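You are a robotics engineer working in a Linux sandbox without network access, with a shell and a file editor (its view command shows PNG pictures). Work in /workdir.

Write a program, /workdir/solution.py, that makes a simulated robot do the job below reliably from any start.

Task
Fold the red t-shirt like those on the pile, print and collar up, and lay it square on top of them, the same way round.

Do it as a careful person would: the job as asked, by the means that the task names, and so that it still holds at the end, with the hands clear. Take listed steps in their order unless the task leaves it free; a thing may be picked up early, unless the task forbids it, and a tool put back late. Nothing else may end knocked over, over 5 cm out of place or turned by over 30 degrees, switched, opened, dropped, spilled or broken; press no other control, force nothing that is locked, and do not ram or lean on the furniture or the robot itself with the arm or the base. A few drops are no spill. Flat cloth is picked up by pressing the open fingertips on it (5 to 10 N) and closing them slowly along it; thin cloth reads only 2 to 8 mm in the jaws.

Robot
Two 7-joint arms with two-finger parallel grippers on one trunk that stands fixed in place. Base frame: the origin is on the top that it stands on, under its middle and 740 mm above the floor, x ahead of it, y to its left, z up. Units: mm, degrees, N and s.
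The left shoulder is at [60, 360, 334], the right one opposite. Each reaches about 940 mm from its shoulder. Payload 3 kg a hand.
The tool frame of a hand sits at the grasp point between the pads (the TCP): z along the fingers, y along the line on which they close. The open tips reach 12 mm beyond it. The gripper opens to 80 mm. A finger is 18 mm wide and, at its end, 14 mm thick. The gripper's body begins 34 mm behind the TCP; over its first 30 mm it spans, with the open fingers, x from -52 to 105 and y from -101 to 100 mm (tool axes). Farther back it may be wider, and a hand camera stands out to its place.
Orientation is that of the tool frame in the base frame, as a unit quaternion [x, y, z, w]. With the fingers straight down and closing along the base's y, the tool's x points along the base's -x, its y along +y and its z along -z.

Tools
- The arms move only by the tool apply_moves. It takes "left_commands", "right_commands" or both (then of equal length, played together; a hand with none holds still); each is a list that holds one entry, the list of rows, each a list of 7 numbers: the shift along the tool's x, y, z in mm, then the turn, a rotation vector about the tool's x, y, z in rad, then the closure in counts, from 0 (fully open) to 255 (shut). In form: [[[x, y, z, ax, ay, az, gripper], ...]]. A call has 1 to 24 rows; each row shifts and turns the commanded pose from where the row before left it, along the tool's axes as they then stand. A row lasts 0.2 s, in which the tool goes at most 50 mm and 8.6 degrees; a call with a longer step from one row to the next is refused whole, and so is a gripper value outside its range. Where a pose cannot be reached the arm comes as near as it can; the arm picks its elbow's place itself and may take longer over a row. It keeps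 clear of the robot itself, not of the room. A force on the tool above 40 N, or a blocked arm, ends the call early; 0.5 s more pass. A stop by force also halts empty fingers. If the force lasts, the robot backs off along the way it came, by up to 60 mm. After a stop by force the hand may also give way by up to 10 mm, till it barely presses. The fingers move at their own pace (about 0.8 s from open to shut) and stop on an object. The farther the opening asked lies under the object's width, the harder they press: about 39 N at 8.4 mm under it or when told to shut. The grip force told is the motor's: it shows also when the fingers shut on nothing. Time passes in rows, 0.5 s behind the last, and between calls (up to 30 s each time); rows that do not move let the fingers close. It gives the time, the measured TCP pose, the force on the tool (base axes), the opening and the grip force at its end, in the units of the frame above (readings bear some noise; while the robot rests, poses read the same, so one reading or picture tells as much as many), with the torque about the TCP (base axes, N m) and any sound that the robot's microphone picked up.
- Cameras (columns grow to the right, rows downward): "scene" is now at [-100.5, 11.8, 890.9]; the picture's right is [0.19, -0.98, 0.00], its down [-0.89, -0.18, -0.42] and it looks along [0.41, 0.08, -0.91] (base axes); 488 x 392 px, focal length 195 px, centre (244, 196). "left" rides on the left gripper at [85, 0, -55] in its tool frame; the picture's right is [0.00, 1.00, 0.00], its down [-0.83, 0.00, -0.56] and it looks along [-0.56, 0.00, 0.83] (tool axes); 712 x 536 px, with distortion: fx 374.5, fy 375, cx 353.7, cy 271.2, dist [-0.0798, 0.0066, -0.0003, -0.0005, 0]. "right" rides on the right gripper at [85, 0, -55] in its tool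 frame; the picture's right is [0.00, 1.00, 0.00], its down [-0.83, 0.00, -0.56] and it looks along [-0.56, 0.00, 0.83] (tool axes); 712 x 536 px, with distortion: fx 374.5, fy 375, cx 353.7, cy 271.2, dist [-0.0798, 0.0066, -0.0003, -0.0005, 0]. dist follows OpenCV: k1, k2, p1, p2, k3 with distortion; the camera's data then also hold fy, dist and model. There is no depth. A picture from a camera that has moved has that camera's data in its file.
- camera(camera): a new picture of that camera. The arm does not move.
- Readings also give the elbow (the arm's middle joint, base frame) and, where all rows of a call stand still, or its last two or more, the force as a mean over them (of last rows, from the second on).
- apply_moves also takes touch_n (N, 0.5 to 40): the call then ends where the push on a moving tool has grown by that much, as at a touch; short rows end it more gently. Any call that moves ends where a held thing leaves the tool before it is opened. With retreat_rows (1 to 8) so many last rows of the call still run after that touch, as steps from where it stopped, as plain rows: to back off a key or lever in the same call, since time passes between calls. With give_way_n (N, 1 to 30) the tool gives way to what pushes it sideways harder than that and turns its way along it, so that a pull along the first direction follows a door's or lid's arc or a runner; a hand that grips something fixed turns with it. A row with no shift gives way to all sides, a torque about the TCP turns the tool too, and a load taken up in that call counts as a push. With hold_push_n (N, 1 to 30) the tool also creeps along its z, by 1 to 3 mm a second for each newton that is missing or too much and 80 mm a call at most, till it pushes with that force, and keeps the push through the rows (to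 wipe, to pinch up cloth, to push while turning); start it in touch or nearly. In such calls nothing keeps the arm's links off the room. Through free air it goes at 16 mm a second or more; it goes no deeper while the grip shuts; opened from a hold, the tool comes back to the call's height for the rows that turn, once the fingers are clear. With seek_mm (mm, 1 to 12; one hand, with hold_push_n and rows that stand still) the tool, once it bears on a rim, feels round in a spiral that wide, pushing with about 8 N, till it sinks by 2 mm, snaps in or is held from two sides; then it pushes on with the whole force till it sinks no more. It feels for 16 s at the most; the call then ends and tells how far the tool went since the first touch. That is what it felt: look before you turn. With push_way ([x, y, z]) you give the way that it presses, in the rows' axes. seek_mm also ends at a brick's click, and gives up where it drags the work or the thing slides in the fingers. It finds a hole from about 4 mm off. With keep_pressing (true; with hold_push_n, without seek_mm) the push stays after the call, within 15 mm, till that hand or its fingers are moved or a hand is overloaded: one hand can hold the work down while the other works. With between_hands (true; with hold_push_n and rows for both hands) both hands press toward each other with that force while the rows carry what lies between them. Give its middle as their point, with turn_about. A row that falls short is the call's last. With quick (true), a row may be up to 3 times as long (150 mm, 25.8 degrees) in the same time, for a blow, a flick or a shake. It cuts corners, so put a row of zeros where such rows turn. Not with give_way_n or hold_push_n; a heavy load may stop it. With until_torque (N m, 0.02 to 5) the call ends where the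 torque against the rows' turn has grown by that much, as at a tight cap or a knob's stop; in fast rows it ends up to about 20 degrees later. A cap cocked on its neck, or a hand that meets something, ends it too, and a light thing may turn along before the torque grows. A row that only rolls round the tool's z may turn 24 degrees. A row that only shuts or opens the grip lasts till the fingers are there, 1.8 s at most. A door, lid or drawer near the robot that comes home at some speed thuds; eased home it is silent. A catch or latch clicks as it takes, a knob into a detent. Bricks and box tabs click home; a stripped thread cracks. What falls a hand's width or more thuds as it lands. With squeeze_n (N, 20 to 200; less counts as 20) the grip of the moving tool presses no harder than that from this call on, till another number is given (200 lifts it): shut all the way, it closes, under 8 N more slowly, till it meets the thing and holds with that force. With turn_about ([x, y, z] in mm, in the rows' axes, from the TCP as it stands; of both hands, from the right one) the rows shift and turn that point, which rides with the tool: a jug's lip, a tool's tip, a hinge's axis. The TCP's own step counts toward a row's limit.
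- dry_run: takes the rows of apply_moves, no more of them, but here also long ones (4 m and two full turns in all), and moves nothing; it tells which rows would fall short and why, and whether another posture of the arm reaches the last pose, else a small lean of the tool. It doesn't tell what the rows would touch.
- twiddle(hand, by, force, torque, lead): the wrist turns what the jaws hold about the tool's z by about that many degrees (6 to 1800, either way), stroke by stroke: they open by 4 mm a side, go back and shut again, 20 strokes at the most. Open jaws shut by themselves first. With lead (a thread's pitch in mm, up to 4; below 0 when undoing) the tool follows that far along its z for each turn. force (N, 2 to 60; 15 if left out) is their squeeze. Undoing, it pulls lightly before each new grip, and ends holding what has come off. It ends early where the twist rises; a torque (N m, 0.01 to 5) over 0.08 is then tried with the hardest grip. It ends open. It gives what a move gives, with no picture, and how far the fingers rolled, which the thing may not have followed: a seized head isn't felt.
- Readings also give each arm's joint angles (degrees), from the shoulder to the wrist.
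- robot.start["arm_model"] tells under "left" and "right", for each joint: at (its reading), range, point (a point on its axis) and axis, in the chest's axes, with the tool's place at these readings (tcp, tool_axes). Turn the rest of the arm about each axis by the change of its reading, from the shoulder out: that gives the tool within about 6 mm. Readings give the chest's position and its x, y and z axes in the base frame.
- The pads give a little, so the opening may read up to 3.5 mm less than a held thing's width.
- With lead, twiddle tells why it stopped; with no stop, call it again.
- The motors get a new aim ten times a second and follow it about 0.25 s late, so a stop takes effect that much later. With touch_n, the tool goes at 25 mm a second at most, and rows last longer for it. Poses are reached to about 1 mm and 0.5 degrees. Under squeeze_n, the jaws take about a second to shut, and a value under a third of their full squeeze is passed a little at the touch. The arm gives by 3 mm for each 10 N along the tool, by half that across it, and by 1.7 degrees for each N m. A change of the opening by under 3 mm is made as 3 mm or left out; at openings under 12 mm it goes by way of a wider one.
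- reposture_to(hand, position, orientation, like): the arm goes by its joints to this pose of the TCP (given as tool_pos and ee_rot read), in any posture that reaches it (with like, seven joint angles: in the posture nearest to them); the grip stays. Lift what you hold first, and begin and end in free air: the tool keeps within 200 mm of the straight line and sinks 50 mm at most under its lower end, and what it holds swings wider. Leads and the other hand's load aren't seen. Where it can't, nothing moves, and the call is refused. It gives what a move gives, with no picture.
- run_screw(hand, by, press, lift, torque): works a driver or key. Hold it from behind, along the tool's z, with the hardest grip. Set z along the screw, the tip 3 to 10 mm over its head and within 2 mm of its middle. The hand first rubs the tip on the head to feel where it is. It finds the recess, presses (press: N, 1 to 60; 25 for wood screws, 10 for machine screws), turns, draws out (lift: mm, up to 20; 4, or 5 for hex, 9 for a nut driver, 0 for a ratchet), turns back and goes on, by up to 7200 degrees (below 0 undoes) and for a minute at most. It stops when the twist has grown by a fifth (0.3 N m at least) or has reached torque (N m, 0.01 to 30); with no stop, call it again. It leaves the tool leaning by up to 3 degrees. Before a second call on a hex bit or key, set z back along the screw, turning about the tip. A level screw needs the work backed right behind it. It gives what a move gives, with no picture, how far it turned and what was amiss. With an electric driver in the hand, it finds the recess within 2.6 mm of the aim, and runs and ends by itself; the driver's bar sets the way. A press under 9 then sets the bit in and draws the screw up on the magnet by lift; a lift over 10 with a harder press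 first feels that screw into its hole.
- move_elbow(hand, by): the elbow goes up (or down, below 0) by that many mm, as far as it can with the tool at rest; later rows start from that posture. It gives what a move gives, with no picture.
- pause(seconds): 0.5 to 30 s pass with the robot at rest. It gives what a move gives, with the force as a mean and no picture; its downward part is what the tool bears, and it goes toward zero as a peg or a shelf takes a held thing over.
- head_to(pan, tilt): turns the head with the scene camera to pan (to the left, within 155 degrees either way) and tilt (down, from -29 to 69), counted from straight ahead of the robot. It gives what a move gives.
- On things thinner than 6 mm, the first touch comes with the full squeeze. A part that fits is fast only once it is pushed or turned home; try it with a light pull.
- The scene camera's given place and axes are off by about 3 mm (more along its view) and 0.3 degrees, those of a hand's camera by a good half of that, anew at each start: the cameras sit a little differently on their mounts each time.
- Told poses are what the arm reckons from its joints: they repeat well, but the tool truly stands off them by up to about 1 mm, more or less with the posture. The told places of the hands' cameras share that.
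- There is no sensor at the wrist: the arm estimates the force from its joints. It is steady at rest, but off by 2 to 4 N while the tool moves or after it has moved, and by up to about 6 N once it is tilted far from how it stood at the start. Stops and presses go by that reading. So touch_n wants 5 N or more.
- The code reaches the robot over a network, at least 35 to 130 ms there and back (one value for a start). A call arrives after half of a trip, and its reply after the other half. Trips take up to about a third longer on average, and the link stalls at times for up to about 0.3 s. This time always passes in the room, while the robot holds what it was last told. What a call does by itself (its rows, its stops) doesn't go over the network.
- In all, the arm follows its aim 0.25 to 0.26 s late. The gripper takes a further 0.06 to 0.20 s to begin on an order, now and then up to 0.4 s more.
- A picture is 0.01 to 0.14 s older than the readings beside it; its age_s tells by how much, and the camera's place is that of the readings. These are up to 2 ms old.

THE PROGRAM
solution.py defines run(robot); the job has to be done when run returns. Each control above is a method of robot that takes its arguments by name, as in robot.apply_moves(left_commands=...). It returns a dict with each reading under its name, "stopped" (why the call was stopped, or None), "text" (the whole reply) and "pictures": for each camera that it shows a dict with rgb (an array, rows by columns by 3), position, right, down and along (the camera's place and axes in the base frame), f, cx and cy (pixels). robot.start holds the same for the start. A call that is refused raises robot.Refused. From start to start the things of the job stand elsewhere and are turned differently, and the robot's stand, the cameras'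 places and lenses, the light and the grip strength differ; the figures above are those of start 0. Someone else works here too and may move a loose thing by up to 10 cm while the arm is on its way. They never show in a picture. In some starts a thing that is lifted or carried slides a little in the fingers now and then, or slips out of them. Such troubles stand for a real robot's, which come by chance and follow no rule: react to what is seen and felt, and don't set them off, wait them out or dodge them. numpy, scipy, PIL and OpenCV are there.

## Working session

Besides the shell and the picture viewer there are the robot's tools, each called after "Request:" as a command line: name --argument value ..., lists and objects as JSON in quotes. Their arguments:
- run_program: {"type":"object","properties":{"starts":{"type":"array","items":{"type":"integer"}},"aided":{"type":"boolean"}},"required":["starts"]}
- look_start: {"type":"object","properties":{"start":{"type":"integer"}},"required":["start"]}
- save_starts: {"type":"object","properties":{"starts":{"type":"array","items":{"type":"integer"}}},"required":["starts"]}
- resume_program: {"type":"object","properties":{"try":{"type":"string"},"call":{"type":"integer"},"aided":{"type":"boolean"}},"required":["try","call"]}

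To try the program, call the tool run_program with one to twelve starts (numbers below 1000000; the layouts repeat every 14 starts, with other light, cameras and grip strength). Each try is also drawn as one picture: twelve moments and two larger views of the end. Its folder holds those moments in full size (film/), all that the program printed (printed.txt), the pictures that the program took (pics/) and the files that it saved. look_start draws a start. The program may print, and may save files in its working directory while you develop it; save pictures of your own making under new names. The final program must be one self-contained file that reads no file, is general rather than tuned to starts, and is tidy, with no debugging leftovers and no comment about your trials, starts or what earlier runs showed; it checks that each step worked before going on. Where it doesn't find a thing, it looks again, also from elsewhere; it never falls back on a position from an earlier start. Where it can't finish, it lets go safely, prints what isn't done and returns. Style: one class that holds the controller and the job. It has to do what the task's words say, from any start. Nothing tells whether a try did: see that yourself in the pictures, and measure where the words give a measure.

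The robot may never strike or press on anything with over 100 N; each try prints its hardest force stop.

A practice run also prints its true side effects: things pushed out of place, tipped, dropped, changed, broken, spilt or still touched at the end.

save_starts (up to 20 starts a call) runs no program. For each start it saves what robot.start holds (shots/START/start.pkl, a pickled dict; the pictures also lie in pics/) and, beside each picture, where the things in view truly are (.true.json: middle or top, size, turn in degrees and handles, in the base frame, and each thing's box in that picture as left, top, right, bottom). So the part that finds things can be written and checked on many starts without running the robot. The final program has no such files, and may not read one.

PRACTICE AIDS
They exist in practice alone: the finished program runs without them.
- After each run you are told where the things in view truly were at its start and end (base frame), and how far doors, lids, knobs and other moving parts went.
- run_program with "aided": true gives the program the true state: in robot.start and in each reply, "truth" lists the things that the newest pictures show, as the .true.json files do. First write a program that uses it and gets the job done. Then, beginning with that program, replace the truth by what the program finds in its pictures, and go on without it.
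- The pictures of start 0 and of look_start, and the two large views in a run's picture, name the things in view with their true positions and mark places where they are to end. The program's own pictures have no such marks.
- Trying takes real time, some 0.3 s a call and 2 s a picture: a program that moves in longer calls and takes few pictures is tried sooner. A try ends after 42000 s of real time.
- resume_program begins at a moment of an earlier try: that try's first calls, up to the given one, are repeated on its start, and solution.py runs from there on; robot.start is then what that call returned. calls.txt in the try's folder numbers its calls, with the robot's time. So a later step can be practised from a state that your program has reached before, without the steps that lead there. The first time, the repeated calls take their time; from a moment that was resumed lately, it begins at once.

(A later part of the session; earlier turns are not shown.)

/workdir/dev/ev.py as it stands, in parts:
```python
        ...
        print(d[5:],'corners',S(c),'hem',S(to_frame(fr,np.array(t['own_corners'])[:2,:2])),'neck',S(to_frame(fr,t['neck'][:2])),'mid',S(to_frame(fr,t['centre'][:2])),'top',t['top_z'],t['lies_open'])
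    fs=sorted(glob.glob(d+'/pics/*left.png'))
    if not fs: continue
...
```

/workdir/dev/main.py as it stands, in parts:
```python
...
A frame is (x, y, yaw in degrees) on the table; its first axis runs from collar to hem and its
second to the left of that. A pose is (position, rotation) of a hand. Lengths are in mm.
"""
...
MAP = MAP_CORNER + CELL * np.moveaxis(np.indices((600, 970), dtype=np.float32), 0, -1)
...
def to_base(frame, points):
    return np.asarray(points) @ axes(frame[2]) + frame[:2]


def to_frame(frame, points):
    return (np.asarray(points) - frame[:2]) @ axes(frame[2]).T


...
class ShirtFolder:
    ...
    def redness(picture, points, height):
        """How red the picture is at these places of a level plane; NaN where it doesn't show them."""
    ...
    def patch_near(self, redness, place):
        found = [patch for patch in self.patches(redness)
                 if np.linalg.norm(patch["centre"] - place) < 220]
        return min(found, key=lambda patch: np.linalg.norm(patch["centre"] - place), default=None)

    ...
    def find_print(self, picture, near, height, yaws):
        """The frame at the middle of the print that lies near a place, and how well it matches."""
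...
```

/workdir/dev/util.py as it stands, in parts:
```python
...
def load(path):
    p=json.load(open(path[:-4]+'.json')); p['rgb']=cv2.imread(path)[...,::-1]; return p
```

View /tmp/m.png

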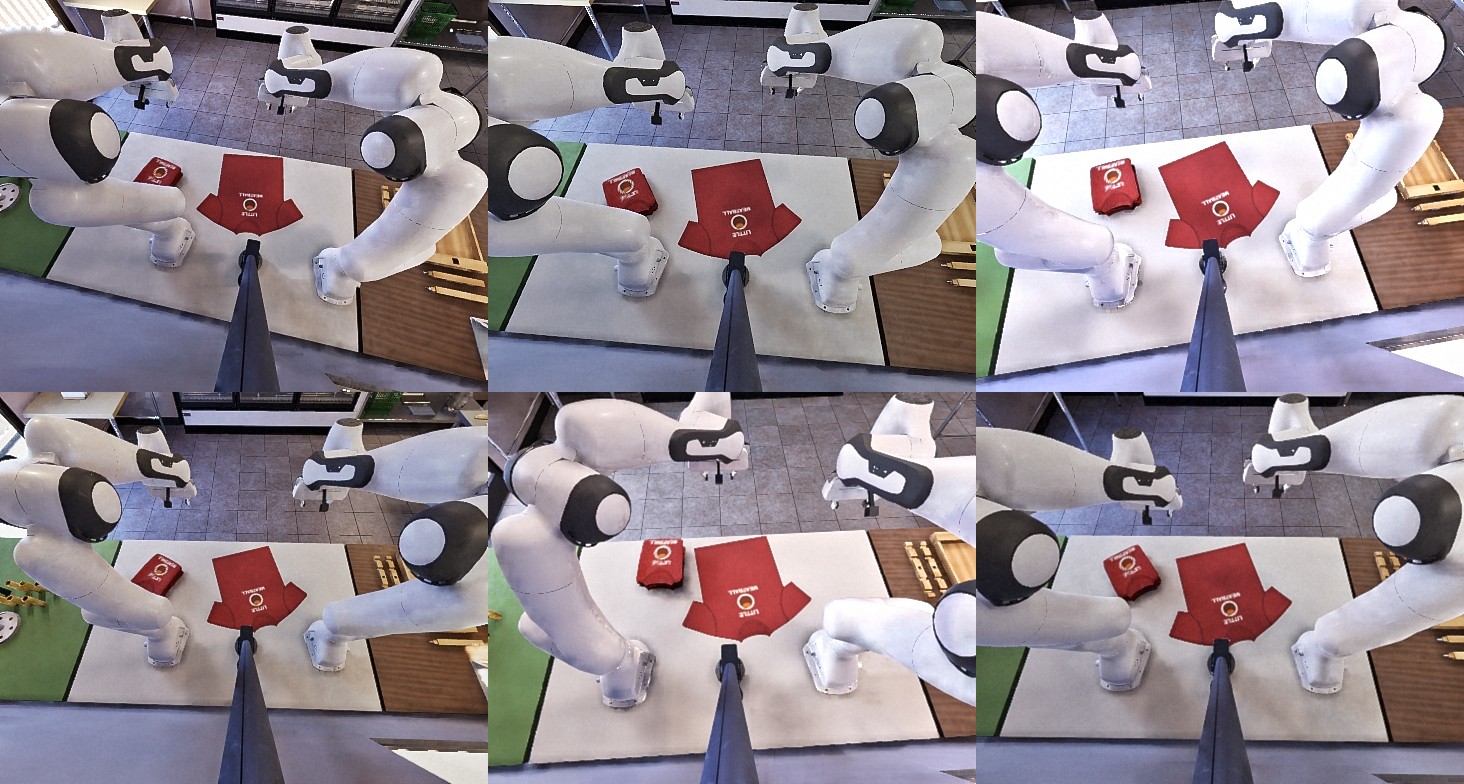

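```bash
cd /workdir && cp dev/main.py dev/main_020.py && cat > /tmp/t1.py <<'EOF'
import sys,glob,pickle; sys.path.insert(0,'dev')
from util import load
from main import *
np.set_printoptions(precision=1,suppress=True)
PILES=[(288,529,-14),(304,461,-13),(403,420,24),(315,447,8),(292,472,32),(324,521,-8),(371,461,-3),(376,391,-26),(337,457,-8),(364,357,9),(327,459,-29),(438,259,-3),(367,382,33),(383,417,-3)]
def L(f,c):
    p=load(f); p['camera']=c; p['position']=np.array(p['position']); return p
for d in sorted(glob.glob('runs/020*')):
    fs=sorted(glob.glob(d+'/state_*.pkl'),key=lambda f:int(f.split('_')[-1][:-4]))
    if not fs: continue
    s=object.__new__(ShirtFolder); vars(s).update(pickle.load(open(fs[5],'rb')))
    T=np.array(PILES[int(d.split('start')[1])%14],float)
    pics=[L(f,'left') for f in sorted(glob.glob(d+'/pics/*left.png')) if '000_' not in f][:2]
    rim=np.minimum(*[s.redness(p,MAP,s.pile_top-8) for p in pics]); patch=s.patch_near(rim,s.pile[:2])
    sc,des=s.find_print(pics[1],patch['centre'],s.pile_top,range(0,360,6))
    t=to_frame(des,patch['outline']); c=to_base(des,(t.min(0)+t.max(0))/2)
    scene=L(sorted(glob.glob(d+'/pics/*scene.png'))[0],'scene')
    sc2,des2=s.find_print(scene,s.pile[:2],s.pile_top,des[2]+np.arange(-36,37,6))
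    print(d[-3:],s.pile_top,np.ptp(t,axis=0),to_frame(T,c),des[2]-T[2],to_frame(T,des[:2]),'scene',round(sc2,2),to_frame(des,des2[:2]),des2[2]-des[2])
EOF
python3 /tmp/t1.py; python3 dev/ev.py 020; K=3 python3 dev/ev.py 020
```

```text
140 58 [221.2 184.4] [ 0.3 -1.7] 0.0 [37.4 -6.1] scene 0.75 [2.2 2.8] 1.5
141 53 [222.4 183.5] [ 1.  -1.4] 0.5 [38.6 -7.5] scene 0.69 [ 4.7 14.5] 0.5
142 55 [220.8 182.7] [-1.1 -1.9] 0.5 [34.7 -7.6] scene 0.68 [3.9 3.6] 1.0
143 53 [222.7 183.8] [-0.9 -1.2] 0.5 [35.1 -6.9] scene 0.76 [ 0.3 10. ] 1.0
144 51 [222.1 184.2] [1.3 0.4] 0.5 [37.2 -5.8] scene 0.74 [ 9.9 -0.3] 0.5
145 55 [222.2 184.4] [ 0.4 -0.3] 0.5 [36.2 -5.7] scene 0.69 [1.8 4.3] 1.0
146 55 [221.5 182.5] [-1.7  2.1] 1.0 [34.2 -3.9] scene 0.75 [5.3 1.8] 0.0
147 59 [221.3 182.9] [-1.7 -2.1] 0.5 [34.5 -8. ] scene 0.61 [-3.7 -2. ] 1.0
148 58 [220.5 182.3] [-3.7  2.3] 0.5 [32.5 -5.6] scene 0.8 [8.1 2.5] 1.0
152 53 [221.1 183.2] [-0.4  2.2] 0.5 [35.4 -3.8] scene 0.74 [-0.5 -0.2] 0.0
153 51 [222.  184.1] [ 0.6 -0.1] 0.5 [36.2 -6. ] scene 0.73 [2.8 7.4] 1.5
020_start140 corners [[110,91,71],[-94,101,64],[-82,-103,73],[112,-85,87]] hem [[-66,-22],[-66,27]] neck [-98,-5] mid [14,2] top 95 0.3
020_start141 corners [[117,85,80],[-90,98,69],[-88,-89,66],[115,-86,86]] hem [[-77,-27],[-73,27]] neck [-100,1] mid [16,-1] top 94 0.29
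020_start142 corners [[117,-80,74],[112,85,76],[-92,104,67],[-89,-89,70]] hem [[-51,-20],[-65,23]] neck [-97,9] mid [17,2] top 97 0.29
020_start143 corners [[111,-83,81],[118,85,77],[-92,93,70],[-85,-92,71]] hem [[-69,-10],[-65,15]] neck [-96,6] mid [17,1] top 98 0.27
020_start144 corners [[126,-79,85],[115,85,85],[-94,100,70],[-81,-96,69]] hem [[-55,-28],[-60,23]] neck [-96,1] mid [20,4] top 94 0.3
020_start145 corners [[113,90,76],[-90,104,67],[-77,-98,68],[112,-80,82]] hem [[-77,-18],[-63,31]] neck [-93,6] mid [14,8] top 95 0.29
020_start146 corners [[110,-78,79],[106,93,76],[-98,101,74],[-79,-98,64]] hem [[-87,-23],[-81,39]] neck [-98,-3] mid [8,3] top 95 0.29
020_start147 corners [[109,78,76],[-93,92,69],[-91,-96,74],[108,-92,82]] hem [[-82,-18],[-75,17]] neck [-101,-2] mid [9,-6] top 97 0.28
020_start148 corners [[307,-582,12],[279,-415,9],[-134,-483,23],[-109,-649,8]] hem [[292,-508],[288,-483]] neck [-130,-563] mid [65,-534] top 24 0.52
020_start152 corners [[119,-83,74],[107,87,80],[-97,91,80],[-82,-95,61]] hem [[-74,-20],[-68,33]] neck [-101,2] mid [15,0] top 94 0.29
020_start153 corners [[113,-75,79],[105,97,72],[-106,96,82],[-72,-107,65]] hem [[-51,-28],[-64,63]] neck [-99,15] mid [10,8] top 98 0.29
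020_start140 corners [[114,84,75],[-90,98,67],[-81,-104,71],[112,-90,85]] hem [[-63,-21],[-65,26]] neck [-95,-6] mid [16,0] top 97 0.29
020_start141 corners [[124,75,84],[-83,96,70],[-87,-91,65],[118,-94,83]] hem [[-74,-29],[-68,25]] neck [-96,-1] mid [21,-7] top 96 0.3
020_start142 corners [[114,-91,81],[123,69,83],[-77,102,68],[-87,-92,70]] hem [[-45,-24],[-57,18]] neck [-93,8] mid [24,-6] top 103 0.28
020_start143 corners [[110,-90,84],[123,76,82],[-87,88,71],[-83,-96,70]] hem [[-66,-13],[-61,11]] neck [-93,3] mid [21,-5] top 100 0.27
020_start144 corners [[127,-82,80],[125,74,90],[-83,99,71],[-82,-97,66]] hem [[-51,-30],[-54,20]] neck [-93,1] mid [26,-2] top 101 0.3
020_start145 corners [[123,77,83],[-74,106,63],[-76,-100,67],[109,-87,88]] hem [[-72,-21],[-52,26]] neck [-88,5] mid [21,1] top 106 0.28
020_start146 corners [[115,80,81],[-89,96,77],[-78,-100,64],[113,-82,84]] hem [[-82,-24],[-72,35]] neck [-88,-6] mid [15,-4] top 103 0.28
020_start147 corners [[111,74,80],[-90,88,72],[-90,-98,71],[108,-94,81]] hem [[-81,-19],[-72,16]] neck [-99,-3] mid [11,-8] top 98 0.27
020_start148 corners [[308,-593,2],[262,-263,2],[-94,-228,2],[-23,-724,2]] hem [[308,-593],[262,-263]] neck [-146,-487] mid [56,-460] top 7 1.0/workdir/dev/ev.py:22: RuntimeWarning: divide by zero encountered in scalar divide
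  im=np.clip(im*(190/np.percentile(im[150:250,150:250,2],60)),0,255).astype(np.uint8)
/workdir/dev/ev.py:22: RuntimeWarning: invalid value encountered in multiply
  im=np.clip(im*(190/np.percentile(im[150:250,150:250,2],60)),0,255).astype(np.uint8)
/workdir/dev/ev.py:22: RuntimeWarning: invalid value encountered in cast
  im=np.clip(im*(190/np.percentile(im[150:250,150:250,2],60)),0,255).astype(np.uint8)
/workdir/dev/ev.py:22: RuntimeWarning: divide by zero encountered in scalar divide
  im=np.clip(im*(190/np.percentile(im[150:250,150:250,2],60)),0,255).astype(np.uint8)
/workdir/dev/ev.py:22: RuntimeWarning: invalid value encountered in multiply
  im=np.clip(im*(190/np.percentile(im[150:250,150:250,2],60)),0,255).astype(np.uint8)
/workdir/dev/ev.py:22: RuntimeWarning: invalid value encountered in cast
  im=np.clip(im*(190/np.percentile(im[150:250,150:250,2],60)),0,255).astype(np.uint8)
Traceback (most recent call last):
  File "/workdir/dev/ev.py", line 18, in <module>
    p=load(fs[-K]); k=1.25; N=400
           ~~^^^^
IndexError: list index out of range
```

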